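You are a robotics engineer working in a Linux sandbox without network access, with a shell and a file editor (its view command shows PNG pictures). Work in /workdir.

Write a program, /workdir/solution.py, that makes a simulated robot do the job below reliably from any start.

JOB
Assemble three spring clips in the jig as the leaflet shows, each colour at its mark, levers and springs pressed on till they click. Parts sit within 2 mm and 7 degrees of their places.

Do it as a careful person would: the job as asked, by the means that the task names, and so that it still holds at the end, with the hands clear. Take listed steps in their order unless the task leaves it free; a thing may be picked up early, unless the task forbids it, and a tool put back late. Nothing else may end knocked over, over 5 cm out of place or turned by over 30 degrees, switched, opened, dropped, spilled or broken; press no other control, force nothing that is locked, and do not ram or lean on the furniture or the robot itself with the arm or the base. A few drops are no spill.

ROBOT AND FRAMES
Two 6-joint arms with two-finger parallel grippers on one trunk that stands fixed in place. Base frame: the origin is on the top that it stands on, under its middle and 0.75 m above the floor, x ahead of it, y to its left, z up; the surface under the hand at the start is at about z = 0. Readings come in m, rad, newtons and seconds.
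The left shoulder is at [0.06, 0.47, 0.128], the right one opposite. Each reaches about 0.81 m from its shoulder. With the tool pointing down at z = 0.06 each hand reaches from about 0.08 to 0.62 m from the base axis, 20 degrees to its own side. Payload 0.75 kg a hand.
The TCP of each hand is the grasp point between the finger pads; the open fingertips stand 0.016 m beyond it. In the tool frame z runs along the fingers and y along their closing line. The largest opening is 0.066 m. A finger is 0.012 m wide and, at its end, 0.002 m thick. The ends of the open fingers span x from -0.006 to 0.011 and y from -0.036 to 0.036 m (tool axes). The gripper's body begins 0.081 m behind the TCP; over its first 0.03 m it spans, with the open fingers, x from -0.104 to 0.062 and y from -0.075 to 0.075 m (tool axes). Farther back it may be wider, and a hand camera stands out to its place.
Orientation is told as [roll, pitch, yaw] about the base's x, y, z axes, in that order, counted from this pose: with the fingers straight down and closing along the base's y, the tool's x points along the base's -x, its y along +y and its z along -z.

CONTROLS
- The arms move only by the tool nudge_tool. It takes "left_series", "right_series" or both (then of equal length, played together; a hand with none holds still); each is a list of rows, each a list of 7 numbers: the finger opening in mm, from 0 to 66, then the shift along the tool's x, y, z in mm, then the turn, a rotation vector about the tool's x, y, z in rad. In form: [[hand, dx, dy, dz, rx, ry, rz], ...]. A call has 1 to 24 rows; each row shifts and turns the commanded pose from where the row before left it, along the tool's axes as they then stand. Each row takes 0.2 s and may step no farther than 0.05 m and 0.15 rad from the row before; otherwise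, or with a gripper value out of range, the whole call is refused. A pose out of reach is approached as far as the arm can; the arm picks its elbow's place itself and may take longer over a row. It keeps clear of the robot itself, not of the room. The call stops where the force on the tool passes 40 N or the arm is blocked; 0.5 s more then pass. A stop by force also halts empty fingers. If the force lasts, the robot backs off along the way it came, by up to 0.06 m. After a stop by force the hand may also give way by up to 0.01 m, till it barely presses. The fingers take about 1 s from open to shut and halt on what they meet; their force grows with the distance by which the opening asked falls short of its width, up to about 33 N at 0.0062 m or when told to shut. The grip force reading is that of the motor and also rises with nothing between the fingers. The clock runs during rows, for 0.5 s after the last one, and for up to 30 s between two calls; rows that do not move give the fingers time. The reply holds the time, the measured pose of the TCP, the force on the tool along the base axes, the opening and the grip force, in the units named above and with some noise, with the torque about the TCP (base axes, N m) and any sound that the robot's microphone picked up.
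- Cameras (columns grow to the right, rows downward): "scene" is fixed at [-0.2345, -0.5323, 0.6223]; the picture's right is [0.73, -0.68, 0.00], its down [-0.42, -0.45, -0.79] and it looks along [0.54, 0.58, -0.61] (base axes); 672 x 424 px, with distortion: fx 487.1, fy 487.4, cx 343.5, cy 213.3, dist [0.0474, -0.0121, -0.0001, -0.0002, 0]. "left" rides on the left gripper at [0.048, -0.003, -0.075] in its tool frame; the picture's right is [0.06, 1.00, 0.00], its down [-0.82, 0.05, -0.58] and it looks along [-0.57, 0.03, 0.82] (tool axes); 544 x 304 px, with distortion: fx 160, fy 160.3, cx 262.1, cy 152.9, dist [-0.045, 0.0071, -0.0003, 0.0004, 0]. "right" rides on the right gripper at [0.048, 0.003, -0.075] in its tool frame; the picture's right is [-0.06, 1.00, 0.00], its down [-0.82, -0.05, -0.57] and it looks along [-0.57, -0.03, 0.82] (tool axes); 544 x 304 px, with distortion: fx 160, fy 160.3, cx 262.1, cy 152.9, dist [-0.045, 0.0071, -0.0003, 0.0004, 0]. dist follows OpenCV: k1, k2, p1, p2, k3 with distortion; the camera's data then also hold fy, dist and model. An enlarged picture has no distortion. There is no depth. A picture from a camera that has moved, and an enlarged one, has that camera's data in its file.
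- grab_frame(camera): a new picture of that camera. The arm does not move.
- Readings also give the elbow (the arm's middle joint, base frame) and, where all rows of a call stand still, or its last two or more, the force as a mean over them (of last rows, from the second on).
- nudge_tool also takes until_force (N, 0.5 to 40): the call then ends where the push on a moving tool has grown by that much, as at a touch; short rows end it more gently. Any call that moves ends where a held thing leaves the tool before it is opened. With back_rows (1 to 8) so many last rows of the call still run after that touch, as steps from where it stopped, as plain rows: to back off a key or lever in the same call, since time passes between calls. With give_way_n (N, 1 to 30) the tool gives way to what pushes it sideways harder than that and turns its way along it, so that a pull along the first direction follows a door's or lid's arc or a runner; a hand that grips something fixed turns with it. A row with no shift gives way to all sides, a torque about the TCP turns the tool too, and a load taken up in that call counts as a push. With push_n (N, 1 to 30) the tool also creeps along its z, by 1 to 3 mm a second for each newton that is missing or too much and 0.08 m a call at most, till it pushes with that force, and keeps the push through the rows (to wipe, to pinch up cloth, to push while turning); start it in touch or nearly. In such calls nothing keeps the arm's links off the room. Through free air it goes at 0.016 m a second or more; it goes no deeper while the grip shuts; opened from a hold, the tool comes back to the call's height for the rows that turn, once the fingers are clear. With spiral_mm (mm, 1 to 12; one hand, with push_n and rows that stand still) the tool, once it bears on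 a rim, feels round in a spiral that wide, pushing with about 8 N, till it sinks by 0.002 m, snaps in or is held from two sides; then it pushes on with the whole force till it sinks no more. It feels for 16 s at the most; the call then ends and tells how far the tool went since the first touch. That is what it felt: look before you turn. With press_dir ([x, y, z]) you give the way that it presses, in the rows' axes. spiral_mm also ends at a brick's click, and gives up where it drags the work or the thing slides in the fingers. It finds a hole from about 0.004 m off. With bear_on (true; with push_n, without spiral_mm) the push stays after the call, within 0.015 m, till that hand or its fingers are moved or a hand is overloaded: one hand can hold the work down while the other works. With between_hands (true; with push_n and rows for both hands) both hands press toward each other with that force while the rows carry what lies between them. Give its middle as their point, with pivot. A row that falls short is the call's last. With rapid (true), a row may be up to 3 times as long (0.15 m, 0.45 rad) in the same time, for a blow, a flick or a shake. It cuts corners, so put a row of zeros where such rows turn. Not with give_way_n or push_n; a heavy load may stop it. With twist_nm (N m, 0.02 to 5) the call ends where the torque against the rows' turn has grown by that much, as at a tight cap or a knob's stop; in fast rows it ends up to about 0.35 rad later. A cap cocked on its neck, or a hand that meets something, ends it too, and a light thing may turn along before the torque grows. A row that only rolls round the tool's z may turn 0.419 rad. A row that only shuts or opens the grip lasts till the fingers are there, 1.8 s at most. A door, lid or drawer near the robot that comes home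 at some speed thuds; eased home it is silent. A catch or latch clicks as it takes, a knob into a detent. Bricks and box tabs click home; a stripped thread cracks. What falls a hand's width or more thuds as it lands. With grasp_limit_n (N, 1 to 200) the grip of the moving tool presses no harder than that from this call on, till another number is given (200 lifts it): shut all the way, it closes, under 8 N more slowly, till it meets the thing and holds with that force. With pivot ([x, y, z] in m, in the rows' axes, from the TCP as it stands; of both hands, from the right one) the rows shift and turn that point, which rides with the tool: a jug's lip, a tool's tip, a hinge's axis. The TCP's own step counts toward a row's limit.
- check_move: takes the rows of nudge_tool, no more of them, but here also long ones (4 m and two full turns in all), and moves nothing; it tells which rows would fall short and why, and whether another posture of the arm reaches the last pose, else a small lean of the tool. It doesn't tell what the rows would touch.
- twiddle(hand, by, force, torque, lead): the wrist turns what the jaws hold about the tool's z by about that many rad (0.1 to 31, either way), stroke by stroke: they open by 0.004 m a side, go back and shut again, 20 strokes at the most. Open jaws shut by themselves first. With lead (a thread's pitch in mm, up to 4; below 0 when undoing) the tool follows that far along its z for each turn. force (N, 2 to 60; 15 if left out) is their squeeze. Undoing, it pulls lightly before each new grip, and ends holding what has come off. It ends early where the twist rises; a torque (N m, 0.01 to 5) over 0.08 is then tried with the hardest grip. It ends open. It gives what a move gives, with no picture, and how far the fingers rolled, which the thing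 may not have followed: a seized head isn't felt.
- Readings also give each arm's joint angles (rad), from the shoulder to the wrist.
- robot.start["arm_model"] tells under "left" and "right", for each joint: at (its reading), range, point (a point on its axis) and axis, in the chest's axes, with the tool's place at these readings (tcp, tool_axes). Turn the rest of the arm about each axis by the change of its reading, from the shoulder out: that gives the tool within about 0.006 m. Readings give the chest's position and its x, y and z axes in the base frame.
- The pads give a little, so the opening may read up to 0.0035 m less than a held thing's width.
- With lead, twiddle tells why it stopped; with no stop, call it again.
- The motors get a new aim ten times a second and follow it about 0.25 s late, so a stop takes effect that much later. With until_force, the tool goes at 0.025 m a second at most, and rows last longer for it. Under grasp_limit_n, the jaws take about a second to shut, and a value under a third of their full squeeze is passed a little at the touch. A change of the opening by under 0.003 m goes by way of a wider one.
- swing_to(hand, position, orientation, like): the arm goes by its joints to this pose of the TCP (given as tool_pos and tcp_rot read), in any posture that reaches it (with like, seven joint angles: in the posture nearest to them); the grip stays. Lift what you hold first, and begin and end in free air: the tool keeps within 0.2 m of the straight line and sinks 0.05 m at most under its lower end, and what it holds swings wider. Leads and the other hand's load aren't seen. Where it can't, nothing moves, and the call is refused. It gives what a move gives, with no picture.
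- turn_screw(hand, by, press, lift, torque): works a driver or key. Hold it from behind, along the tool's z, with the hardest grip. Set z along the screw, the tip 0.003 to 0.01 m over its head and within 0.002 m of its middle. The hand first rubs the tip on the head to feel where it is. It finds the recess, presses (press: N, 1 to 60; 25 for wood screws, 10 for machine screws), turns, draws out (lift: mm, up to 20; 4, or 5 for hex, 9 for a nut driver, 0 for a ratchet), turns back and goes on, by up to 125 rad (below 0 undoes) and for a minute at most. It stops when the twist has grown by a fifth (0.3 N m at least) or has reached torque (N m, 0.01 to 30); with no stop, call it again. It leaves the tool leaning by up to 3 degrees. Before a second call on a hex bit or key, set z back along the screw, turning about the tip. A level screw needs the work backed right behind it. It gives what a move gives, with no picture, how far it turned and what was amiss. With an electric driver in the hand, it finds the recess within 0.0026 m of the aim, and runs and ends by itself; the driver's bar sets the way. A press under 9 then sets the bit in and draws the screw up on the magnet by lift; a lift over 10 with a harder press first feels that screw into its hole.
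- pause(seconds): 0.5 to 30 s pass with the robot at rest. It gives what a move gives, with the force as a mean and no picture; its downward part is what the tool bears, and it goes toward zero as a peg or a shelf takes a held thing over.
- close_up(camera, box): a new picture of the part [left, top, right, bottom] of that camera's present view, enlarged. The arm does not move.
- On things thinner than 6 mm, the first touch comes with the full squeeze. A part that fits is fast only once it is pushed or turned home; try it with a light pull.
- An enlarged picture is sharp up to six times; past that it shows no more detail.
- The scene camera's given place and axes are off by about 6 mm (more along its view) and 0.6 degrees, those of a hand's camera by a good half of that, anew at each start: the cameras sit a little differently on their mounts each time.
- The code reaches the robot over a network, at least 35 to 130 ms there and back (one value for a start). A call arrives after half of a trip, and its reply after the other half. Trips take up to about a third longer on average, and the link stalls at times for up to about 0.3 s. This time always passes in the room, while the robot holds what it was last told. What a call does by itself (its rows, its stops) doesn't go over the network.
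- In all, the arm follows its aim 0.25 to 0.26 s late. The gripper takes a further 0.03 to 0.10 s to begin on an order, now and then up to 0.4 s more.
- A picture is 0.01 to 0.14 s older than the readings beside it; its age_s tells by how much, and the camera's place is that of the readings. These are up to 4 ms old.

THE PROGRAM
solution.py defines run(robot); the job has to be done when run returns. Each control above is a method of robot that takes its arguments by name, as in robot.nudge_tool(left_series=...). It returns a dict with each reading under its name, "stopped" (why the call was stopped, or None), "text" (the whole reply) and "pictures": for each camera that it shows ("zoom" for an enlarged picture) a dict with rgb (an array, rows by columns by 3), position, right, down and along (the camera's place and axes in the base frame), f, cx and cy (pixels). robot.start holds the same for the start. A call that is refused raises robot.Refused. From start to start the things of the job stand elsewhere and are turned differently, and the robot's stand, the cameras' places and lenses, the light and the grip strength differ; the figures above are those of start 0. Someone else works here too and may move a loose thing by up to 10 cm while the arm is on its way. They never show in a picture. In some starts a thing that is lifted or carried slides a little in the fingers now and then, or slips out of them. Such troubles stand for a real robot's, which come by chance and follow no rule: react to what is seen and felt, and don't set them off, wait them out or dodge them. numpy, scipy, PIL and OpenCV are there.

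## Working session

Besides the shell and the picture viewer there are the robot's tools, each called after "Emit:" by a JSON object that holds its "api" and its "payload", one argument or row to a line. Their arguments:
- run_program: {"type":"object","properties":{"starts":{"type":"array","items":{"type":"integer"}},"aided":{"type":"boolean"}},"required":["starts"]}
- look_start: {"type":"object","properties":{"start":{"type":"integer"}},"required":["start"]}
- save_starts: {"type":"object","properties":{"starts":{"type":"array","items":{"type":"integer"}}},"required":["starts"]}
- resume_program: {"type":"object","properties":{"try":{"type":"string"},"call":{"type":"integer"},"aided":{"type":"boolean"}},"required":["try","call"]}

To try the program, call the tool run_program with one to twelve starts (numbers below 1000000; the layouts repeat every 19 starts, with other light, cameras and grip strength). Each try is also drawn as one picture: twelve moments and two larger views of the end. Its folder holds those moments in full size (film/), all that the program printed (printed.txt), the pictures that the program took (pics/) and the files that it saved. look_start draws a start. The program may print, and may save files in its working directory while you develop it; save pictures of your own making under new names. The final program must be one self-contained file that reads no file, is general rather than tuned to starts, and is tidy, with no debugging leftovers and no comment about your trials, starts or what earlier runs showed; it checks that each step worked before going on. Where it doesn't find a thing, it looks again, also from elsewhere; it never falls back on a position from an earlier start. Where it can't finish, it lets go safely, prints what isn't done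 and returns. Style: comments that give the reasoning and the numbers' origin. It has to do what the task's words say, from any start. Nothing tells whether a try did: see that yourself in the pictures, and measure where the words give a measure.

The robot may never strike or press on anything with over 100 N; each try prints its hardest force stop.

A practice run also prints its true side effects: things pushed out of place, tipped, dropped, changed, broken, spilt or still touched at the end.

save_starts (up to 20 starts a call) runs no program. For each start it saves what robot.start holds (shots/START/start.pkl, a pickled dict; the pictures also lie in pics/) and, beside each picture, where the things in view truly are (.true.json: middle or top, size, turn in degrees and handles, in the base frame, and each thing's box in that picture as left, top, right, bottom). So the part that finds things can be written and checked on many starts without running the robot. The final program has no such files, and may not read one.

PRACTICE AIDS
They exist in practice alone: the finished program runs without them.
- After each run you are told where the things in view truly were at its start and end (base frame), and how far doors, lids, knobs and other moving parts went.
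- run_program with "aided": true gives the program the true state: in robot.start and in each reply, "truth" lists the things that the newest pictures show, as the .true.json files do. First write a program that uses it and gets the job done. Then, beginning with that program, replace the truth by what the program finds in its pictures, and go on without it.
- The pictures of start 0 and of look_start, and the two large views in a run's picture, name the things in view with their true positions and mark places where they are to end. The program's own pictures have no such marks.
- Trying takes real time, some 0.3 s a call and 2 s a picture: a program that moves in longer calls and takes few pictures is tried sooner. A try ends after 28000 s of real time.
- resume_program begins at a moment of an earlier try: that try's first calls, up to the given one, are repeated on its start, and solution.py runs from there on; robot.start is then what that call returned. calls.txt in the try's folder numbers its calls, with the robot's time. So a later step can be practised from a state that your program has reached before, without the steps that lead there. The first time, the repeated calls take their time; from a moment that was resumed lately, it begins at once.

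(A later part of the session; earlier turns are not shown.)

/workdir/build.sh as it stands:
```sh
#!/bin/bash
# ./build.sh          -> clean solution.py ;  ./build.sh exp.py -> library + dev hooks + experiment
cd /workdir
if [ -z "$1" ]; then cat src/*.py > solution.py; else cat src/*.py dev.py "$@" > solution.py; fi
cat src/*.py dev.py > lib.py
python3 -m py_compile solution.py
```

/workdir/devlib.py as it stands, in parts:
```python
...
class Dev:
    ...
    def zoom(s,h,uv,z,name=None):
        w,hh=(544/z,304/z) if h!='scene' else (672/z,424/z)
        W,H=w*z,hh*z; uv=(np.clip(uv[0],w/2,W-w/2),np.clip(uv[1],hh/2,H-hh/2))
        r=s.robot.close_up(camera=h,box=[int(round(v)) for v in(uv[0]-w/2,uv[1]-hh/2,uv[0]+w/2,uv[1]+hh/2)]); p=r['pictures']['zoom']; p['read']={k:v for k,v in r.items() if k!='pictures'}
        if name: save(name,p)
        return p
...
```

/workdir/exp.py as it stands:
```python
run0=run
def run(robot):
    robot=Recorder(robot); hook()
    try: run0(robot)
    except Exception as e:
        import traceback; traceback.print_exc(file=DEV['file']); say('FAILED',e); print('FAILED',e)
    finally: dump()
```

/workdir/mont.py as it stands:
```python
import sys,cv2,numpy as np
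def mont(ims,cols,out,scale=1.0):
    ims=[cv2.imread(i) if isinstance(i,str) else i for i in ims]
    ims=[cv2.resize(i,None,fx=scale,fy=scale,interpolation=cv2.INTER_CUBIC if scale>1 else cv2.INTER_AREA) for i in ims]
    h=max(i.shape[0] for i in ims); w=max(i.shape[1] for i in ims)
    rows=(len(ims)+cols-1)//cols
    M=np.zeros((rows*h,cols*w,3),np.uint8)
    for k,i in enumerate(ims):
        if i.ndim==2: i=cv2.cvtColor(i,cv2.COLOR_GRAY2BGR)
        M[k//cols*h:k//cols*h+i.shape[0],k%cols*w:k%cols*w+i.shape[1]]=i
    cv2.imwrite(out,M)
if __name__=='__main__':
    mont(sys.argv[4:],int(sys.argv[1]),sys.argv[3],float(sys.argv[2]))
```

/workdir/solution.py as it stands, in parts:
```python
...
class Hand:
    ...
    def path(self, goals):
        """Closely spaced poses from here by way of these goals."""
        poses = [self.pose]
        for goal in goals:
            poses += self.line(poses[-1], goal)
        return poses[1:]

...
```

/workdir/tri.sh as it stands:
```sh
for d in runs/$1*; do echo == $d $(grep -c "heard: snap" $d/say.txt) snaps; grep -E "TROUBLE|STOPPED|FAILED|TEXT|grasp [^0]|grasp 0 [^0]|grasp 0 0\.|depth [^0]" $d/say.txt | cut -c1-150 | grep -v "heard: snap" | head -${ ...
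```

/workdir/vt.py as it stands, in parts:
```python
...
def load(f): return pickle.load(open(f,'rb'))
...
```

```bash
cd /workdir; bash tri.sh 046; grep -c SLID runs/046*/say.txt | tr '\n' ' '; grep -h "TEXT" runs/046*/say.txt | sed 's/.*TEXT//' | cut -c1-80| sort | uniq -c; grep -E "spring in seat" runs/046_start320/say.txt
```

```text
== runs/046_start312 6 snaps
[93 122s] TROUBLE the base is no longer where it was
[443 627s] grasp 0 0.50
== runs/046_start313 6 snaps
[311 426s] grasp 0 0.20
[432 617s] TROUBLE the spring is no longer where it was
== runs/046_start314 6 snaps
[282 392s] grasp 1 0
== runs/046_start315 6 snaps
== runs/046_start316 6 snaps
[269 339s] grasp 1 0
== runs/046_start317 6 snaps
[445 611s] TROUBLE the spring has slid too far in the fingers
== runs/046_start318 6 snaps
== runs/046_start319 6 snaps
== runs/046_start320 6 snaps
[98 121s] TROUBLE the base is no longer where it was
[205 262s] TROUBLE the base has slid too far in the fingers
[237 301s] TROUBLE the base has slipped out
[238 302s] STOPPED stopped in row 1 (right hand): the held thing left the tool; the commanded pose is now the measured one
[238 302s] TEXT ['stopped in row 1 (right hand): the held thing left the tool; the commanded pose is now the measured one']
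[238 302s] TROUBLE the right hand was held up
[434 573s] grasp 0 0.20
== runs/046_start321 6 snaps
== runs/046_start322 6 snaps
== runs/046_start323 6 snaps
runs/046_start312/say.txt:2 runs/046_start313/say.txt:0 runs/046_start314/say.txt:2 runs/046_start315/say.txt:0 runs/046_start316/say.txt:0 runs/046_start317/say.txt:0 runs/046_start318/say.txt:0 runs/046_start319/say.txt:0 runs/046_start320/say.txt:1 runs/046_start321/say.txt:0 runs/046_start322/say.txt:0 runs/046_start323/say.txt:0      72  ['heard: snap']
      1  ['stopped in row 1 (right hand): the held thing left the tool; the commanded po
[541 714s] spring in seat (-0.02 0.22 0.91 | 1.4 -1.7 -2.3)
[552 727s] spring in seat (-0.00 0.20 0.17 | 1.1 -1.0 -2.3)
[600 799s] spring in seat (-0.00 0.19 2.07 | 1.4 -0.8 1.1)
[611 812s] spring in seat (-0.00 0.03 0.30 | 0.3 -1.0 0.2)
[646 854s] spring in seat (-0.00 0.23 2.65 | 0.1 -2.6 0.7)
[658 870s] spring in seat (-0.03 0.27 0.78 | 1.4 -2.2 1.1)
```

```bash
cd /workdir && awk '/^\[(1[7-9][0-9]|2[0-9][0-9]) /' runs/046_start320/say.txt | cut -c1-150 | grep -v "  jig"; python3 - <<'E'
import pickle,numpy as np
log=pickle.load(open('/workdir/runs/046_start320/log.pkl','rb'))
for i in range(222,242):
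    n,k,r=log[i]
    if 'right_finger_gap' in r: print(i,n,round(r['t'],1),np.round(np.array(r['right_tool_pos'])*1000),round(r['right_finger_gap']*1000,1),r['right_finger_force'],r.get('heard'),len(k.get('right_series',[])))
    else: print(i,n)
E
```

```text
[170 224s]   fit base 0.83 (5.49 -0.08 -0.75 | -0.7 0.1 -0.2)
[170 224s] part in seat (-0.52 -0.34 3.19 | -0.9 0.3 -0.0)
[177 231s]   fit base 0.79 (6.75 1.39 -25.52 | 0.9 -0.7 -0.1)
[177 231s] base in seat (0.10 -0.45 -1.12 | 0.3 -0.6 -0.1)
[177 231s] RESULT base 2 False (0.10 -62.45 0.00 | 0.0 0.0 -0.1)
[180 235s]   fit base 0.94 (-7.35 3.49 -98.71 | 0.6 -5.1 -6.2)
[180 235s] located base right [ 92. -65.] (90.26 -63.92 -0.38 | 0.0 0.0 -6.1)
[182 235s] grasp 0 0
[184 238s]   fit base 0.80 (5.64 0.69 -31.21 | 0.3 -0.7 0.2)
[186 239s]   fit base 0.90 (7.56 0.43 -11.26 | 0.2 0.3 0.3)
[199 255s]   settle True 13 calls 16s [  2.1   0.1 -10.1] -> [ 0.75 -0.14  0.04 -2.48 -3.2  -0.65]
[201 256s]   fit base 0.84 (6.66 -0.26 -1.53 | -0.1 0.1 -0.1)
[203 258s] held (6.96 0.00 -1.92 | 0.0 -0.1 0.0) 21.60
[205 262s]   fit base 0.85 (5.15 -0.05 -4.15 | -0.2 2.2 -0.2)
[205 262s] SLID (6.96 0.00 -1.92 | 0.0 -0.1 0.0) (5.15 -0.05 -4.15 | -0.2 2.2 -0.2) 21.30
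[205 262s] TROUBLE the base has slid too far in the fingers
[209 267s]   settle True 2 calls 2s [-0.5  2.1 -7.7] -> [ 0.07  2.6  -0.15  6.02 -5.69 -1.14]
[219 279s]   fit base 0.92 (-1.96 -2.56 -93.10 | 0.0 -0.4 -0.0)
[219 279s] located base right [174.   0.] (173.24 -4.92 0.92 | 0.0 0.0 0.1)
[221 279s] grasp 0 0
[223 281s]   fit base 0.81 (3.48 2.09 -31.74 | 0.2 -0.7 -0.0)
[225 283s]   fit base 0.87 (5.23 1.29 -10.43 | 0.2 0.1 -0.1)
[232 295s]   settle True 7 calls 13s [-0.3  1.3 -9.2] -> [ 0.05  0.89 -0.44  4.39 -3.9  -3.21]
[234 296s]   fit base 0.83 (4.96 1.19 -1.45 | 0.4 0.1 -0.1)
[236 299s] held (5.52 0.00 -1.73 | 0.0 -0.2 0.0) 21.90
[237 301s] TROUBLE the base has slipped out
[238 302s] STOPPED stopped in row 1 (right hand): the held thing left the tool; the commanded pose is now the measured one
[238 302s] TEXT ['stopped in row 1 (right hand): the held thing left the tool; the commanded pose is now the measured one']
[238 302s] TROUBLE the right hand was held up
[245 310s]   fit base 0.23 (7.36 -3.01 -23.65 | 2.1 0.7 0.5)
[245 310s] base in seat None
[254 320s]   fit base 0.35 (37.94 -2.80 -100.34 | -0.0 -0.8 0.6)
[254 320s]   fit base 0.26 (49.22 -8.59 -108.26 | 22.9 0.5 -91.9)
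[254 320s]   fit base 0.30 (8.18 8.66 -120.76 | -23.4 0.3 90.6)
[254 320s]   fit base 0.33 (32.99 0.31 -136.69 | -0.7 22.7 -0.1)
[254 320s]   fit base 0.28 (15.38 -6.27 -131.23 | -1.2 -23.7 -95.0)
[254 320s]   not there: base right [272. -45.] None
[256 325s]   fit base 0.81 (31.00 -28.52 -109.78 | -0.2 0.6 1.2)
[256 325s]   fit base 0.45 (35.81 -28.72 -131.09 | 22.4 1.7 3.3)
[256 325s]   fit base 0.52 (30.82 -29.01 -109.45 | -19.9 1.2 1.5)
[256 325s]   fit base 0.55 (28.87 -29.43 -117.21 | -3.7 24.3 -1.3)
[256 325s]   fit base 0.54 (31.80 -28.70 -111.77 | -2.9 -22.0 4.2)
[256 325s]   not there: base right [272. -80.] None
[258 330s]   fit base 0.80 (-16.57 14.51 -89.37 | -0.4 -5.1 -11.0)
[258 330s]   fit base 0.72 (-17.78 14.91 -84.24 | 21.9 -2.8 -11.3)
[258 330s]   fit base 0.55 (-18.78 13.24 -79.12 | -16.5 2.8 -9.5)
[258 330s]   fit base 0.42 (-16.31 14.55 -92.48 | -2.3 18.4 -9.0)
[258 330s]   fit base 0.94 (-16.64 14.47 -88.17 | 3.6 -18.8 -12.9)
[258 330s] located base right [237. -45.] (221.43 -31.26 8.14 | 3.6 -18.8 -13.0)
[260 330s] grasp 0 0
[262 336s]   fit base 0.81 (3.37 -0.75 -29.99 | -0.2 0.8 0.7)
[264 337s]   fit base 0.92 (5.77 1.00 -12.34 | -0.1 0.7 0.3)
[268 341s]   settle True 4 calls 4s [  3.9   0.8 -10.4] -> [ 0.2   0.59 -0.32  3.18  1.85  1.24]
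[270 342s]   fit base 0.87 (5.51 0.94 -1.60 | 0.2 0.2 0.1)
[272 345s] held (5.99 0.00 -1.93 | 0.0 0.0 0.0) 21.90
[274 348s]   fit base 0.84 (5.53 -0.08 -1.80 | -0.3 0.2 -0.3)
[274 348s] part in seat (-0.90 -0.30 22.50 | -0.8 0.1 -0.2)
[276 351s]   settle True 2 calls 3s [  1.    0.6 -14. ] -> [ 0.59 -0.9  -0.51  2.47  1.1   3.78]
[277 351s]   fit base 0.86 (5.49 -0.07 -1.61 | -0.2 0.4 -0.4)
[277 351s] part in seat (-0.66 1.25 9.13 | -0.1 0.2 -0.2)
[279 355s]   settle True 2 calls 4s [ 0.8 -0.9 -2.6] -> [ 0.98 -0.46 -0.25  4.88 -5.08  3.43]
[281 356s]   fit base 0.79 (5.50 -0.07 -1.56 | -0.3 0.5 -0.3)
[281 356s] part in seat (-1.04 0.22 3.04 | -0.7 0.6 -0.1)
[288 362s]   fit base 0.86 (5.72 -2.33 -25.15 | 0.8 -0.1 -0.1)
[288 362s] base in seat (-0.01 -0.20 -0.75 | 0.3 -0.3 -0.1)
[288 362s] RESULT base 1 False (-0.01 -0.20 0.00 | 0.0 0.0 -0.1)
[291 367s]   fit lever 1.00 (-10.48 -7.86 -79.57 | -0.3 0.4 0.6)
[291 367s] located red lever right [ 198. -295.] (187.21 -300.46 15.40 | 0.0 0.0 0.8)
[293 367s] grasp 0 0
[295 369s]   fit lever 0.96 (0.79 1.45 -30.33 | -0.2 0.1 0.1)
[297 371s]   fit lever 0.98 (1.82 1.14 -8.72 | -0.2 0.0 -0.3)
222 nudge_tool 281.2 [170.  -7.  49.] 33.9 0.1 None 5
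223 close_up
224 nudge_tool 282.6 [168.  -6.  27.] 33.9 0.0 None 3
225 close_up
226 pause 283.9 [168.  -7.  26.] 33.9 0.1 None 0
227 nudge_tool 284.8 [168.  -7.  19.] 33.9 0.1 None 2
228 nudge_tool 285.8 [168.  -7.  18.] 33.9 0.0 None 2
229 nudge_tool 288.2 [168.  -7.  18.] 33.9 0.1 None 9
230 nudge_tool 290.5 [168.  -7.  18.] 33.9 0.0 None 9
231 nudge_tool 292.9 [168.  -6.  18.] 33.9 0.0 None 9
232 nudge_tool 295.3 [168.  -6.  18.] 33.9 0.1 None 9
233 nudge_tool 296.0 [168.  -6.  18.] 33.9 0.0 None 1
234 close_up
235 nudge_tool 297.8 [168.  -6.  18.] 21.9 22.1 None 4
236 nudge_tool 298.8 [169.  -4.  39.] 21.9 21.7 None 2
237 nudge_tool 301.1 [273. -44.  62.] 0.0 17.7 None 9
238 nudge_tool 301.9 [272. -45.  61.] 0.0 17.3 None 2
239 nudge_tool 302.8 [273. -44.  88.] 0.0 17.2 None 2
240 swing_to 303.7 [273. -45.  88.] 0.0 17.9 None 0
241 nudge_tool 305.5 [ 279. -104.  130.] 49.8 0.0 None 6
```

```bash
cd /workdir/runs/046_start320 && ls o*.jpg | awk '{n=substr($1,2,3)+0; if (n>=195 && n<=275) printf "%s ", $1}'
```

```text
o201.jpg o205.jpg o216.jpg o219.jpg o223.jpg o225.jpg o234.jpg o242.jpg o245.jpg o254.jpg o256.jpg o258.jpg o262.jpg o264.jpg o270.jpg o274.jpg 
```

```bash
cd /workdir && rm -rf src_v8 && cp -r src src_v8 && ./build.sh && md5sum solution.py && wc -l solution.py && grep -c -E "say\(|pickle|Recorder" solution.py
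```

```text
c59b89124639513503399169401dcf4f  solution.py
1595 solution.py
0
```

Emit:
{"api": "run_program", "payload": {
  "starts": [324,325,326,327,328,329,330,331,332,333,334,335]
}}

```text
start 324: the program ran to its end; ended at 663 s after 482 calls; force stops 0; side effects: none; picture: runs/047_start324/film.png
truly, at the start (base frame, m): large clip base middle [0.201, 0.248, 0.021], turned 16.0 degrees; large clip base middle [0.212, 0.202, 0.021], turned -169.0 degrees; large clip base middle [0.23, 0.156, 0.021], turned 12.0 degrees; red clip lever middle [0.272, -0.264, 0.017], turned 32.0 degrees; large clip spring middle [0.355, 0.044, 0.006], turned 27.0 degrees; yellow clip lever middle [0.288, -0.311, 0.017], turned 38.0 degrees; large clip spring middle [0.401, -0.091, 0.006], turned -46.0 degrees; blue clip lever middle [0.236, -0.23, 0.017], turned -143.0 degrees; large clip spring middle [0.385, -0.287, 0.006], turned 24.0 degrees; ribbed parts board middle [0.214, 0.202, 0.008], turned -76.0 degrees; ribbed parts board middle [0.265, -0.269, 0.008], turned -55.0 degrees; brass thumb nut middle [0.295, 0.4, 0.009], turned 90.0 degrees; thick black washer middle [0.46, 0.413, 0.016], turned -90.0 degrees; leaflet middle [0.593, 0.027, 0.133], turned -90.0 degrees; brass thumb nut middle [0.23, 0.4, 0.009], turned 90.0 degrees; copper sprue bush middle [0.46, 0.465, 0.019], turned -90.0 degrees
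truly, at the end (base frame, m): large clip base middle [0.281, 0.012, 0.026], turned 0.0 degrees; large clip base middle [0.281, -0.05, 0.026], turned 0.0 degrees; large clip base middle [0.281, -0.112, 0.026], turned 0.0 degrees; red clip lever middle [0.276, 0.012, 0.027], turned 0.0 degrees; large clip spring middle [0.268, 0.012, 0.026], turned -180.0 degrees; yellow clip lever middle [0.277, -0.05, 0.027], turned 0.0 degrees; large clip spring middle [0.268, -0.112, 0.026], turned -180.0 degrees; blue clip lever middle [0.277, -0.112, 0.027], turned 0.0 degrees; large clip spring middle [0.268, -0.05, 0.026], turned 179.0 degrees; ribbed parts board middle [0.265, -0.269, 0.008], turned -55.0 degrees; ribbed parts board middle [0.214, 0.202, 0.008], turned -76.0 degrees; brass thumb nut middle [0.23, 0.4, 0.009], turned 90.0 degrees; brass thumb nut middle [0.295, 0.4, 0.009], turned 90.0 degrees; black core insert middle [0.23, 0.475, 0.008], turned -87.0 degrees; brass core insert middle [0.3, 0.475, 0.008], turned -80.0 degrees; brass core insert middle [0.23, 0.535, 0.008], turned -85.0 degrees
All three clips are assembled.

start 325: the program ran to its end; ended at 697 s after 512 calls; force stops 0; side effects: none; picture: runs/047_start325/film.png
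truly, at the start (base frame, m): large clip base middle [0.235, 0.231, 0.021], turned -30.0 degrees; large clip base middle [0.209, 0.191, 0.021], turned 145.0 degrees; large clip base middle [0.187, 0.147, 0.021], turned -34.0 degrees; red clip lever middle [0.352, -0.301, 0.017], turned 12.0 degrees; large clip spring middle [0.403, 0.189, 0.006], turned -98.0 degrees; yellow clip lever middle [0.352, -0.351, 0.017], turned 18.0 degrees; large clip spring middle [0.437, -0.091, 0.006], turned -18.0 degrees; blue clip lever middle [0.33, -0.257, 0.017], turned -163.0 degrees; ribbed parts board middle [0.21, 0.19, 0.008], turned -122.0 degrees; leaflet middle [0.58, -0.036, 0.133], turned -90.0 degrees; ribbed parts board middle [0.344, -0.303, 0.008], turned -75.0 degrees; brass thumb nut middle [0.295, 0.4, 0.009], turned 90.0 degrees; brass thumb nut middle [0.23, 0.4, 0.009], turned 90.0 degrees; thick black washer middle [0.46, 0.413, 0.016], turned -90.0 degrees; brass core insert middle [0.3, 0.475, 0.008], turned -80.0 degrees; copper sprue bush middle [0.46, 0.465, 0.019], turned -90.0 degrees
truly, at the end (base frame, m): large clip base middle [0.281, 0.013, 0.026], turned 0.0 degrees; large clip base middle [0.281, -0.05, 0.026], turned 0.0 degrees; large clip base middle [0.281, -0.112, 0.026], turned 0.0 degrees; red clip lever middle [0.277, 0.013, 0.027], turned 0.0 degrees; large clip spring middle [0.269, 0.013, 0.026], turned 0.0 degrees; yellow clip lever middle [0.277, -0.05, 0.027], turned 0.0 degrees; large clip spring middle [0.268, -0.112, 0.026], turned 179.0 degrees; blue clip lever middle [0.277, -0.112, 0.027], turned 0.0 degrees; large clip spring middle [0.268, -0.05, 0.026], turned 0.0 degrees; ribbed parts board middle [0.21, 0.19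, 0.008], turned -122.0 degrees; brass thumb nut middle [0.23, 0.4, 0.009], turned 90.0 degrees; ribbed parts board middle [0.344, -0.303, 0.008], turned -75.0 degrees; brass thumb nut middle [0.295, 0.4, 0.009], turned 90.0 degrees; black core insert middle [0.23, 0.475, 0.008], turned -87.0 degrees; brass core insert middle [0.3, 0.475, 0.008], turned -80.0 degrees; brass core insert middle [0.23, 0.535, 0.008], turned -85.0 degrees
All three clips are assembled.

start 326: the program ran to its end; ended at 706 s after 503 calls; force stops 0; side effects: none; picture: runs/047_start326/film.png
truly, at the start (base frame, m): large clip base middle [0.323, 0.318, 0.021], turned -6.0 degrees; large clip base middle [0.315, 0.271, 0.021], turned 169.0 degrees; large clip base middle [0.314, 0.222, 0.021], turned -10.0 degrees; red clip lever middle [0.216, -0.231, 0.017], turned 11.0 degrees; large clip spring middle [0.435, 0.25, 0.006], turned 122.0 degrees; yellow clip lever middle [0.215, -0.281, 0.017], turned 17.0 degrees; large clip spring middle [0.409, -0.093, 0.006], turned -81.0 degrees; blue clip lever middle [0.194, -0.187, 0.017], turned -164.0 degrees; large clip spring middle [0.356, -0.024, 0.006], turned -167.0 degrees; leaflet middle [0.61, -0.013, 0.133], turned -86.0 degrees; ribbed parts board middle [0.317, 0.27, 0.008], turned -98.0 degrees; ribbed parts board middle [0.208, -0.233, 0.008], turned -76.0 degrees; brass thumb nut middle [0.295, 0.45, 0.009], turned 90.0 degrees; brass thumb nut middle [0.23, 0.45, 0.009], turned 90.0 degrees; brass core insert middle [0.3, 0.525, 0.008], turned -80.0 degrees; black core insert middle [0.23, 0.525, 0.008], turned -87.0 degrees
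truly, at the end (base frame, m): large clip base middle [0.281, 0.063, 0.026], turned 0.0 degrees; large clip base middle [0.281, 0.0, 0.026], turned 0.0 degrees; large clip base middle [0.281, -0.062, 0.026], turned 0.0 degrees; red clip lever middle [0.277, 0.063, 0.027], turned 0.0 degrees; large clip spring middle [0.268, 0.063, 0.026], turned -1.0 degrees; yellow clip lever middle [0.277, 0.0, 0.027], turned 0.0 degrees; large clip spring middle [0.268, -0.062, 0.026], turned -180.0 degrees; blue clip lever middle [0.277, -0.062, 0.027], turned 0.0 degrees; large clip spring middle [0.268, 0.0, 0.026], turned 0.0 degrees; ribbed parts board middle [0.208, -0.233, 0.008], turned -76.0 degrees; ribbed parts board middle [0.317, 0.27, 0.008], turned -98.0 degrees; brass thumb nut middle [0.23, 0.45, 0.009], turned 90.0 degrees; brass thumb nut middle [0.295, 0.45, 0.009], turned 90.0 degrees; black core insert middle [0.23, 0.525, 0.008], turned -87.0 degrees; brass core insert middle [0.3, 0.525, 0.008], turned -80.0 degrees; thick black washer middle [0.46, 0.463, 0.016], turned -90.0 degrees
All three clips are assembled.

start 327: the program ran to its end; ended at 588 s after 434 calls; force stops 0; side effects: none; picture: runs/047_start327/film.png
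truly, at the start (base frame, m): large clip base middle [0.233, 0.215, 0.021], turned -33.0 degrees; large clip base middle [0.205, 0.176, 0.021], turned 142.0 degrees; large clip base middle [0.182, 0.133, 0.021], turned -37.0 degrees; red clip lever middle [0.287, -0.309, 0.017], turned -10.0 degrees; large clip spring middle [0.389, 0.036, 0.006], turned -113.0 degrees; yellow clip lever middle [0.268, -0.355, 0.017], turned -4.0 degrees; large clip spring middle [0.389, -0.262, 0.006], turned -2.0 degrees; blue clip lever middle [0.283, -0.26, 0.017], turned 175.0 degrees; large clip spring middle [0.327, -0.193, 0.006], turned 177.0 degrees; ribbed parts board middle [0.279, -0.308, 0.008], turned -97.0 degrees; ribbed parts board middle [0.207, 0.174, 0.008], turned -125.0 degrees; leaflet middle [0.588, -0.133, 0.133], turned -97.0 degrees; brass thumb nut middle [0.295, 0.4, 0.009], turned 90.0 degrees; brass thumb nut middle [0.23, 0.4, 0.009], turned 90.0 degrees; thick black washer middle [0.46, 0.413, 0.016], turned -90.0 degrees; copper sprue bush middle [0.46, 0.465, 0.019], turned -90.0 degrees
truly, at the end (base frame, m): large clip base middle [0.281, 0.012, 0.026], turned 0.0 degrees; large clip base middle [0.281, -0.05, 0.026], turned 0.0 degrees; large clip base middle [0.281, -0.113, 0.026], turned 0.0 degrees; red clip lever middle [0.277, 0.012, 0.027], turned 0.0 degrees; large clip spring middle [0.268, 0.012, 0.026], turned 0.0 degrees; yellow clip lever middle [0.277, -0.05, 0.027], turned -1.0 degrees; large clip spring middle [0.268, -0.05, 0.026], turned 179.0 degrees; blue clip lever middle [0.277, -0.113, 0.027], turned 0.0 degrees; large clip spring middle [0.268, -0.112, 0.026], turned 0.0 degrees; ribbed parts board middle [0.279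, -0.308, 0.008], turned -97.0 degrees; brass thumb nut middle [0.23, 0.4, 0.009], turned 90.0 degrees; ribbed parts board middle [0.207, 0.174, 0.008], turned -125.0 degrees; brass thumb nut middle [0.295, 0.4, 0.009], turned 90.0 degrees; black core insert middle [0.23, 0.475, 0.008], turned -87.0 degrees; brass core insert middle [0.3, 0.475, 0.008], turned -80.0 degrees; brass core insert middle [0.23, 0.535, 0.008], turned -85.0 degrees
All three clips are assembled.

start 328: the program ran to its end; ended at 697 s after 502 calls; force stops 0; side effects: none; picture: runs/047_start328/film.png
truly, at the start (base frame, m): large clip base middle [0.321, 0.268, 0.021], turned -27.0 degrees; large clip base middle [0.298, 0.227, 0.021], turned 148.0 degrees; large clip base middle [0.28, 0.181, 0.021], turned -31.0 degrees; red clip lever middle [0.154, -0.197, 0.017], turned -23.0 degrees; large clip spring middle [0.348, 0.042, 0.006], turned -169.0 degrees; yellow clip lever middle [0.125, -0.237, 0.017], turned -17.0 degrees; large clip spring middle [0.347, -0.149, 0.006], turned -64.0 degrees; blue clip lever middle [0.16, -0.148, 0.017], turned 162.0 degrees; large clip spring middle [0.3, -0.177, 0.006], turned -86.0 degrees; ribbed parts board middle [0.3, 0.225, 0.008], turned -119.0 degrees; ribbed parts board middle [0.146, -0.194, 0.008], turned -110.0 degrees; leaflet middle [0.544, -0.014, 0.133], turned -80.0 degrees; brass thumb nut middle [0.245, 0.45, 0.009], turned 90.0 degrees; thick black washer middle [0.41, 0.463, 0.016], turned -90.0 degrees; brass thumb nut middle [0.18, 0.45, 0.009], turned 90.0 degrees; copper sprue bush middle [0.41, 0.515, 0.019], turned -90.0 degrees
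truly, at the end (base frame, m): large clip base middle [0.231, -0.001, 0.026], turned 0.0 degrees; large clip base middle [0.231, 0.062, 0.026], turned 0.0 degrees; large clip base middle [0.231, -0.062, 0.026], turned 0.0 degrees; red clip lever middle [0.226, 0.062, 0.027], turned 0.0 degrees; large clip spring middle [0.218, 0.062, 0.026], turned -1.0 degrees; yellow clip lever middle [0.227, 0.0, 0.027], turned 1.0 degrees; large clip spring middle [0.219, -0.001, 0.026], turned -178.0 degrees; blue clip lever middle [0.227, -0.062, 0.027], turned 0.0 degrees; large clip spring middle [0.218, -0.062, 0.026], turned -1.0 degrees; ribbed parts board middle [0.3, 0.225, 0.008], turned -119.0 degrees; ribbed parts board middle [0.146, -0.194, 0.008], turned -110.0 degrees; brass thumb nut middle [0.245, 0.45, 0.009], turned 90.0 degrees; brass thumb nut middle [0.18, 0.45, 0.009], turned 90.0 degrees; brass core insert middle [0.25, 0.525, 0.008], turned -80.0 degrees; black core insert middle [0.18, 0.525, 0.008], turned -87.0 degrees; thick black washer middle [0.41, 0.463, 0.016], turned -90.0 degrees
All three clips are assembled.

start 329: the program ran to its end; ended at 801 s after 576 calls; force stops 0; side effects: none; picture: runs/047_start329/film.png
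truly, at the start (base frame, m): large clip base middle [0.333, 0.224, 0.021], turned 6.0 degrees; large clip base middle [0.336, 0.176, 0.021], turned -179.0 degrees; large clip base middle [0.346, 0.128, 0.021], turned 2.0 degrees; red clip lever middle [0.241, -0.276, 0.017], turned -33.0 degrees; large clip spring middle [0.353, -0.047, 0.006], turned 6.0 degrees; yellow clip lever middle [0.206, -0.311, 0.017], turned -27.0 degrees; large clip spring middle [0.356, -0.096, 0.006], turned -36.0 degrees; blue clip lever middle [0.256, -0.23, 0.017], turned 152.0 degrees; large clip spring middle [0.49, -0.243, 0.006], turned 24.0 degrees; ribbed parts board middle [0.339, 0.176, 0.008], turned -86.0 degrees; ribbed parts board middle [0.234, -0.272, 0.008], turned -120.0 degrees; leaflet middle [0.539, 0.02, 0.133], turned -93.0 degrees; brass thumb nut middle [0.295, 0.4, 0.009], turned 90.0 degrees; brass thumb nut middle [0.23, 0.4, 0.009], turned 90.0 degrees; thick black washer middle [0.46, 0.413, 0.016], turned -90.0 degrees; brass core insert middle [0.3, 0.475, 0.008], turned -80.0 degrees
truly, at the end (base frame, m): large clip base middle [0.281, -0.051, 0.026], turned 0.0 degrees; large clip base middle [0.281, -0.113, 0.026], turned 0.0 degrees; large clip base middle [0.281, 0.011, 0.026], turned 0.0 degrees; red clip lever middle [0.277, 0.011, 0.027], turned -1.0 degrees; large clip spring middle [0.268, 0.012, 0.026], turned 179.0 degrees; yellow clip lever middle [0.277, -0.051, 0.027], turned 0.0 degrees; large clip spring middle [0.268, -0.112, 0.026], turned 179.0 degrees; blue clip lever middle [0.277, -0.113, 0.027], turned 0.0 degrees; large clip spring middle [0.269, -0.05, 0.026], turned -180.0 degrees; ribbed parts board middle [0.234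, -0.272, 0.008], turned -120.0 degrees; brass thumb nut middle [0.23, 0.4, 0.009], turned 90.0 degrees; brass thumb nut middle [0.295, 0.4, 0.009], turned 90.0 degrees; ribbed parts board middle [0.339, 0.176, 0.008], turned -86.0 degrees; black core insert middle [0.23, 0.475, 0.008], turned -87.0 degrees; brass core insert middle [0.3, 0.475, 0.008], turned -80.0 degrees; brass core insert middle [0.23, 0.535, 0.008], turned -85.0 degrees
All three clips are assembled.

start 330: the program ran to its end; ended at 658 s after 466 calls; force stops 0; side effects: none; picture: runs/047_start330/film.png
truly, at the start (base frame, m): large clip base middle [0.176, 0.277, 0.021], turned -21.0 degrees; large clip base middle [0.157, 0.234, 0.021], turned 154.0 degrees; large clip base middle [0.143, 0.187, 0.021], turned -25.0 degrees; red clip lever middle [0.359, -0.231, 0.017], turned -5.0 degrees; large clip spring middle [0.389, 0.018, 0.006], turned -65.0 degrees; yellow clip lever middle [0.344, -0.278, 0.017], turned 1.0 degrees; large clip spring middle [0.364, -0.116, 0.006], turned 1.0 degrees; blue clip lever middle [0.35, -0.182, 0.017], turned -180.0 degrees; large clip spring middle [0.446, -0.054, 0.006], turned -65.0 degrees; ribbed parts board middle [0.351, -0.23, 0.008], turned -92.0 degrees; leaflet middle [0.581, -0.051, 0.133], turned -86.0 degrees; ribbed parts board middle [0.159, 0.232, 0.008], turned -113.0 degrees; brass thumb nut middle [0.295, 0.45, 0.009], turned 90.0 degrees; brass thumb nut middle [0.23, 0.45, 0.009], turned 90.0 degrees
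truly, at the end (base frame, m): large clip base middle [0.281, 0.063, 0.026], turned 0.0 degrees; large clip base middle [0.282, 0.0, 0.026], turned 0.0 degrees; large clip base middle [0.281, -0.062, 0.026], turned 0.0 degrees; red clip lever middle [0.277, 0.063, 0.027], turned 0.0 degrees; large clip spring middle [0.268, 0.063, 0.026], turned 179.0 degrees; yellow clip lever middle [0.277, 0.0, 0.027], turned 0.0 degrees; large clip spring middle [0.268, -0.062, 0.026], turned -180.0 degrees; blue clip lever middle [0.277, -0.062, 0.027], turned 0.0 degrees; large clip spring middle [0.269, 0.0, 0.026], turned 179.0 degrees; ribbed parts board middle [0.159, 0.232, 0.008], turned -113.0 degrees; ribbed parts board middle [0.351, -0.23, 0.008], turned -92.0 degrees; brass thumb nut middle [0.23, 0.45, 0.009], turned 90.0 degrees; brass thumb nut middle [0.295, 0.45, 0.009], turned 90.0 degrees; black core insert middle [0.23, 0.525, 0.008], turned -87.0 degrees; brass core insert middle [0.3, 0.525, 0.008], turned -80.0 degrees; thick black washer middle [0.46, 0.463, 0.016], turned -90.0 degrees
All three clips are assembled.

start 331: the program ran to its end; ended at 825 s after 579 calls; force stops 0; side effects: none; picture: runs/047_start331/film.png
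truly, at the start (base frame, m): large clip base middle [0.201, 0.25, 0.021], turned -7.0 degrees; large clip base middle [0.193, 0.202, 0.021], turned 168.0 degrees; large clip base middle [0.191, 0.154, 0.021], turned -11.0 degrees; red clip lever middle [0.321, -0.294, 0.017], turned 25.0 degrees; large clip spring middle [0.316, 0.167, 0.006], turned 175.0 degrees; yellow clip lever middle [0.332, -0.342, 0.017], turned 31.0 degrees; large clip spring middle [0.434, -0.205, 0.006], turned 104.0 degrees; blue clip lever middle [0.29, -0.256, 0.017], turned -150.0 degrees; large clip spring middle [0.445, -0.338, 0.006], turned 55.0 degrees; leaflet middle [0.509, 0.047, 0.133], turned -101.0 degrees; ribbed parts board middle [0.196, 0.202, 0.008], turned -99.0 degrees; ribbed parts board middle [0.314, -0.297, 0.008], turned -62.0 degrees; brass thumb nut middle [0.295, 0.4, 0.009], turned 90.0 degrees; brass thumb nut middle [0.23, 0.4, 0.009], turned 90.0 degrees; thick black washer middle [0.46, 0.413, 0.016], turned -90.0 degrees; brass core insert middle [0.3, 0.475, 0.008], turned -80.0 degrees
truly, at the end (base frame, m): large clip base middle [0.281, 0.012, 0.026], turned 0.0 degrees; large clip base middle [0.281, -0.05, 0.026], turned 0.0 degrees; large clip base middle [0.281, -0.112, 0.026], turned 0.0 degrees; red clip lever middle [0.277, 0.012, 0.027], turned 1.0 degrees; large clip spring middle [0.268, -0.05, 0.026], turned 180.0 degrees; yellow clip lever middle [0.277, -0.05, 0.027], turned 0.0 degrees; large clip spring middle [0.268, 0.012, 0.026], turned -179.0 degrees; blue clip lever middle [0.277, -0.112, 0.027], turned 0.0 degrees; large clip spring middle [0.268, -0.112, 0.026], turned -179.0 degrees; ribbed parts board middle [0.314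, -0.297, 0.008], turned -62.0 degrees; ribbed parts board middle [0.196, 0.202, 0.008], turned -99.0 degrees; brass thumb nut middle [0.23, 0.4, 0.009], turned 90.0 degrees; brass thumb nut middle [0.295, 0.4, 0.009], turned 90.0 degrees; black core insert middle [0.23, 0.475, 0.008], turned -87.0 degrees; brass core insert middle [0.3, 0.475, 0.008], turned -80.0 degrees; brass core insert middle [0.23, 0.535, 0.008], turned -85.0 degrees
All three clips are assembled.

start 332: the program ran to its end; ended at 593 s after 446 calls; force stops 0; side effects: none; picture: runs/047_start332/film.png
truly, at the start (base frame, m): large clip base middle [0.272, 0.224, 0.021], turned 13.0 degrees; large clip base middle [0.281, 0.177, 0.021], turned -172.0 degrees; large clip base middle [0.296, 0.13, 0.021], turned 9.0 degrees; red clip lever middle [0.219, -0.28, 0.017], turned 26.0 degrees; large clip spring middle [0.407, 0.136, 0.006], turned -75.0 degrees; yellow clip lever middle [0.231, -0.329, 0.017], turned 32.0 degrees; large clip spring middle [0.378, -0.247, 0.006], turned 6.0 degrees; blue clip lever middle [0.187, -0.243, 0.017], turned -149.0 degrees; large clip spring middle [0.329, -0.234, 0.006], turned -31.0 degrees; ribbed parts board middle [0.283, 0.177, 0.008], turned -79.0 degrees; leaflet middle [0.543, 0.075, 0.133], turned -88.0 degrees; ribbed parts board middle [0.212, -0.284, 0.008], turned -61.0 degrees; brass thumb nut middle [0.295, 0.4, 0.009], turned 90.0 degrees; brass thumb nut middle [0.23, 0.4, 0.009], turned 90.0 degrees; thick black washer middle [0.46, 0.413, 0.016], turned -90.0 degrees; brass core insert middle [0.3, 0.475, 0.008], turned -80.0 degrees
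truly, at the end (base frame, m): large clip base middle [0.281, 0.012, 0.026], turned 0.0 degrees; large clip base middle [0.281, -0.051, 0.026], turned 0.0 degrees; large clip base middle [0.281, -0.113, 0.026], turned 0.0 degrees; red clip lever middle [0.277, 0.012, 0.027], turned 1.0 degrees; large clip spring middle [0.268, 0.012, 0.026], turned -179.0 degrees; yellow clip lever middle [0.277, -0.05, 0.027], turned 0.0 degrees; large clip spring middle [0.268, -0.113, 0.026], turned -180.0 degrees; blue clip lever middle [0.277, -0.112, 0.027], turned 0.0 degrees; large clip spring middle [0.268, -0.051, 0.026], turned 0.0 degrees; ribbed parts board middle [0.212, -0.284, 0.008], turned -61.0 degrees; brass thumb nut middle [0.23, 0.4, 0.009], turned 90.0 degrees; ribbed parts board middle [0.283, 0.177, 0.008], turned -79.0 degrees; brass thumb nut middle [0.295, 0.4, 0.009], turned 90.0 degrees; black core insert middle [0.23, 0.475, 0.008], turned -87.0 degrees; brass core insert middle [0.3, 0.475, 0.008], turned -80.0 degrees; brass core insert middle [0.23, 0.535, 0.008], turned -85.0 degrees
All three clips are assembled.

start 333: the program ran to its end; ended at 651 s after 499 calls; force stops 0; side effects: none; picture: runs/047_start333/film.png
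truly, at the start (base frame, m): large clip base middle [0.314, 0.222, 0.021], turned -31.0 degrees; large clip base middle [0.287, 0.183, 0.021], turned 144.0 degrees; large clip base middle [0.265, 0.139, 0.021], turned -35.0 degrees; red clip lever middle [0.176, -0.3, 0.017], turned -14.0 degrees; large clip spring middle [0.401, 0.066, 0.006], turned 130.0 degrees; yellow clip lever middle [0.154, -0.344, 0.017], turned -8.0 degrees; large clip spring middle [0.213, -0.167, 0.006], turned 38.0 degrees; blue clip lever middle [0.175, -0.251, 0.017], turned 171.0 degrees; large clip spring middle [0.387, -0.204, 0.006], turned 149.0 degrees; ribbed parts board middle [0.289, 0.181, 0.008], turned -123.0 degrees; brass thumb nut middle [0.295, 0.4, 0.009], turned 90.0 degrees; leaflet middle [0.596, 0.008, 0.133], turned -81.0 degrees; ribbed parts board middle [0.168, -0.298, 0.008], turned -101.0 degrees; thick black washer middle [0.46, 0.413, 0.016], turned -90.0 degrees; brass thumb nut middle [0.23, 0.4, 0.009], turned 90.0 degrees; copper sprue bush middle [0.46, 0.465, 0.019], turned -90.0 degrees
truly, at the end (base frame, m): large clip base middle [0.281, 0.012, 0.026], turned 0.0 degrees; large clip base middle [0.281, -0.051, 0.026], turned 0.0 degrees; large clip base middle [0.281, -0.112, 0.026], turned 0.0 degrees; red clip lever middle [0.277, 0.012, 0.027], turned 0.0 degrees; large clip spring middle [0.268, 0.012, 0.026], turned 1.0 degrees; yellow clip lever middle [0.277, -0.051, 0.027], turned 0.0 degrees; large clip spring middle [0.269, -0.05, 0.026], turned 0.0 degrees; blue clip lever middle [0.277, -0.112, 0.027], turned 0.0 degrees; large clip spring middle [0.268, -0.112, 0.026], turned 1.0 degrees; ribbed parts board middle [0.168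, -0.298, 0.008], turned -101.0 degrees; brass thumb nut middle [0.23, 0.4, 0.009], turned 90.0 degrees; ribbed parts board middle [0.289, 0.181, 0.008], turned -123.0 degrees; brass thumb nut middle [0.295, 0.4, 0.009], turned 90.0 degrees; black core insert middle [0.23, 0.475, 0.008], turned -87.0 degrees; brass core insert middle [0.3, 0.475, 0.008], turned -80.0 degrees; brass core insert middle [0.23, 0.535, 0.008], turned -85.0 degrees
All three clips are assembled.

start 334: the program ran to its end; ended at 701 s after 516 calls; force stops 0; side effects: none; picture: runs/047_start334/film.png
truly, at the start (base frame, m): large clip base middle [0.188, 0.22, 0.021], turned -23.0 degrees; large clip base middle [0.167, 0.177, 0.021], turned 152.0 degrees; large clip base middle [0.151, 0.13, 0.021], turned -27.0 degrees; red clip lever middle [0.216, -0.315, 0.017], turned 28.0 degrees; large clip spring middle [0.264, 0.14, 0.006], turned 74.0 degrees; yellow clip lever middle [0.23, -0.362, 0.017], turned 34.0 degrees; large clip spring middle [0.327, -0.061, 0.006], turned 136.0 degrees; blue clip lever middle [0.183, -0.279, 0.017], turned -147.0 degrees; large clip spring middle [0.17, -0.195, 0.006], turned -151.0 degrees; leaflet middle [0.521, 0.005, 0.133], turned -73.0 degrees; ribbed parts board middle [0.169, 0.175, 0.008], turned -115.0 degrees; brass thumb nut middle [0.245, 0.4, 0.009], turned 90.0 degrees; thick black washer middle [0.41, 0.413, 0.016], turned -90.0 degrees; ribbed parts board middle [0.209, -0.319, 0.008], turned -59.0 degrees; brass thumb nut middle [0.18, 0.4, 0.009], turned 90.0 degrees; copper sprue bush middle [0.41, 0.465, 0.019], turned -90.0 degrees
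truly, at the end (base frame, m): large clip base middle [0.231, 0.012, 0.026], turned 0.0 degrees; large clip base middle [0.231, -0.05, 0.026], turned 0.0 degrees; large clip base middle [0.231, -0.112, 0.026], turned 0.0 degrees; red clip lever middle [0.227, 0.012, 0.027], turned 0.0 degrees; large clip spring middle [0.218, 0.012, 0.026], turned 1.0 degrees; yellow clip lever middle [0.227, -0.05, 0.027], turned 0.0 degrees; large clip spring middle [0.218, -0.112, 0.026], turned 180.0 degrees; blue clip lever middle [0.227, -0.112, 0.027], turned 0.0 degrees; large clip spring middle [0.218, -0.05, 0.026], turned -180.0 degrees; ribbed parts board middle [0.209, -0.319, 0.008], turned -59.0 degrees; brass thumb nut middle [0.245, 0.4, 0.009], turned 90.0 degrees; brass thumb nut middle [0.18, 0.4, 0.009], turned 90.0 degrees; ribbed parts board middle [0.169, 0.175, 0.008], turned -115.0 degrees; brass core insert middle [0.25, 0.475, 0.008], turned -80.0 degrees; black core insert middle [0.18, 0.475, 0.008], turned -87.0 degrees; thick black washer middle [0.41, 0.413, 0.016], turned -90.0 degrees
All three clips are assembled.

start 335: the program ran to its end; ended at 801 s after 565 calls; force stops 0; side effects: none; picture: runs/047_start335/film.png
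truly, at the start (base frame, m): large clip base middle [0.22, 0.226, 0.021], turned -23.0 degrees; large clip base middle [0.199, 0.183, 0.021], turned 152.0 degrees; large clip base middle [0.184, 0.136, 0.021], turned -27.0 degrees; red clip lever middle [0.165, -0.302, 0.017], turned -36.0 degrees; large clip spring middle [0.364, 0.164, 0.006], turned -94.0 degrees; yellow clip lever middle [0.128, -0.335, 0.017], turned -30.0 degrees; large clip spring middle [0.409, -0.224, 0.006], turned 55.0 degrees; blue clip lever middle [0.182, -0.256, 0.017], turned 149.0 degrees; large clip spring middle [0.374, -0.287, 0.006], turned -117.0 degrees; ribbed parts board middle [0.201, 0.181, 0.008], turned -115.0 degrees; leaflet middle [0.561, -0.081, 0.133], turned -91.0 degrees; ribbed parts board middle [0.158, -0.297, 0.008], turned -123.0 degrees; brass thumb nut middle [0.295, 0.4, 0.009], turned 90.0 degrees; brass thumb nut middle [0.23, 0.4, 0.009], turned 90.0 degrees; thick black washer middle [0.46, 0.413, 0.016], turned -90.0 degrees; brass core insert middle [0.3, 0.475, 0.008], turned -80.0 degrees
truly, at the end (base frame, m): large clip base middle [0.281, 0.012, 0.026], turned 0.0 degrees; large clip base middle [0.281, -0.05, 0.026], turned 0.0 degrees; large clip base middle [0.281, -0.112, 0.026], turned 0.0 degrees; red clip lever middle [0.277, 0.012, 0.027], turned 0.0 degrees; large clip spring middle [0.268, 0.012, 0.026], turned 0.0 degrees; yellow clip lever middle [0.277, -0.05, 0.027], turned 1.0 degrees; large clip spring middle [0.268, -0.05, 0.026], turned -179.0 degrees; blue clip lever middle [0.277, -0.112, 0.027], turned 0.0 degrees; large clip spring middle [0.268, -0.112, 0.026], turned 0.0 degrees; ribbed parts board middle [0.158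, -0.297, 0.008], turned -123.0 degrees; ribbed parts board middle [0.201, 0.181, 0.008], turned -115.0 degrees; brass thumb nut middle [0.23, 0.4, 0.009], turned 90.0 degrees; brass thumb nut middle [0.295, 0.4, 0.009], turned 90.0 degrees; black core insert middle [0.23, 0.475, 0.008], turned -87.0 degrees; brass core insert middle [0.3, 0.475, 0.008], turned -80.0 degrees; black core insert middle [0.3, 0.535, 0.008], turned -98.0 degrees
All three clips are assembled.
```

```bash
cd /workdir; ls runs/047_start324/film | tr '\n' ' '; python3 - <<'E'
import glob,cv2,json,numpy as np,os
from mont import mont
ims=[]
for d in sorted(glob.glob('runs/047_*')):
    fs=sorted(f for f in glob.glob(d+'/film/*') if f.endswith(('png','jpg')))
    fs=[f for f in fs if os.path.basename(f)[0].isdigit()] or fs
    a,b=cv2.imread(fs[0]),cv2.imread(fs[min(11,len(fs)-1)])
    m=cv2.addWeighted(a,0.35,b,0.65,0)[:340,180:620].copy()
    cv2.putText(m,d[-3:],(4,20),0,0.7,(0,255,0),2); ims.append(m)
    # wide looks from high up after the first survey mark a recovery or a new survey
    wide=[]
    for j in sorted(glob.glob(d+'/pics/*zoom.json')):
        c=json.load(open(j)); 
        if c['position'][2]>0.27 and abs(c['f']-320)<8: wide.append(int(os.path.basename(j)[:3]))
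    print(d[-3:],wide)
mont(ims,4,'v/end047.png',0.85)
E
```

```text
00_0s.png 01_26s.png 02_63s.png 03_84s.png 04_122s.png 05_155s.png 06_221s.png 07_276s.png 08_385s.png 09_481s.png 10_627s.png 11_663s.png 324 []
325 []
326 []
327 []
328 []
329 []
330 []
331 []
332 []
333 []
334 []
335 []
```

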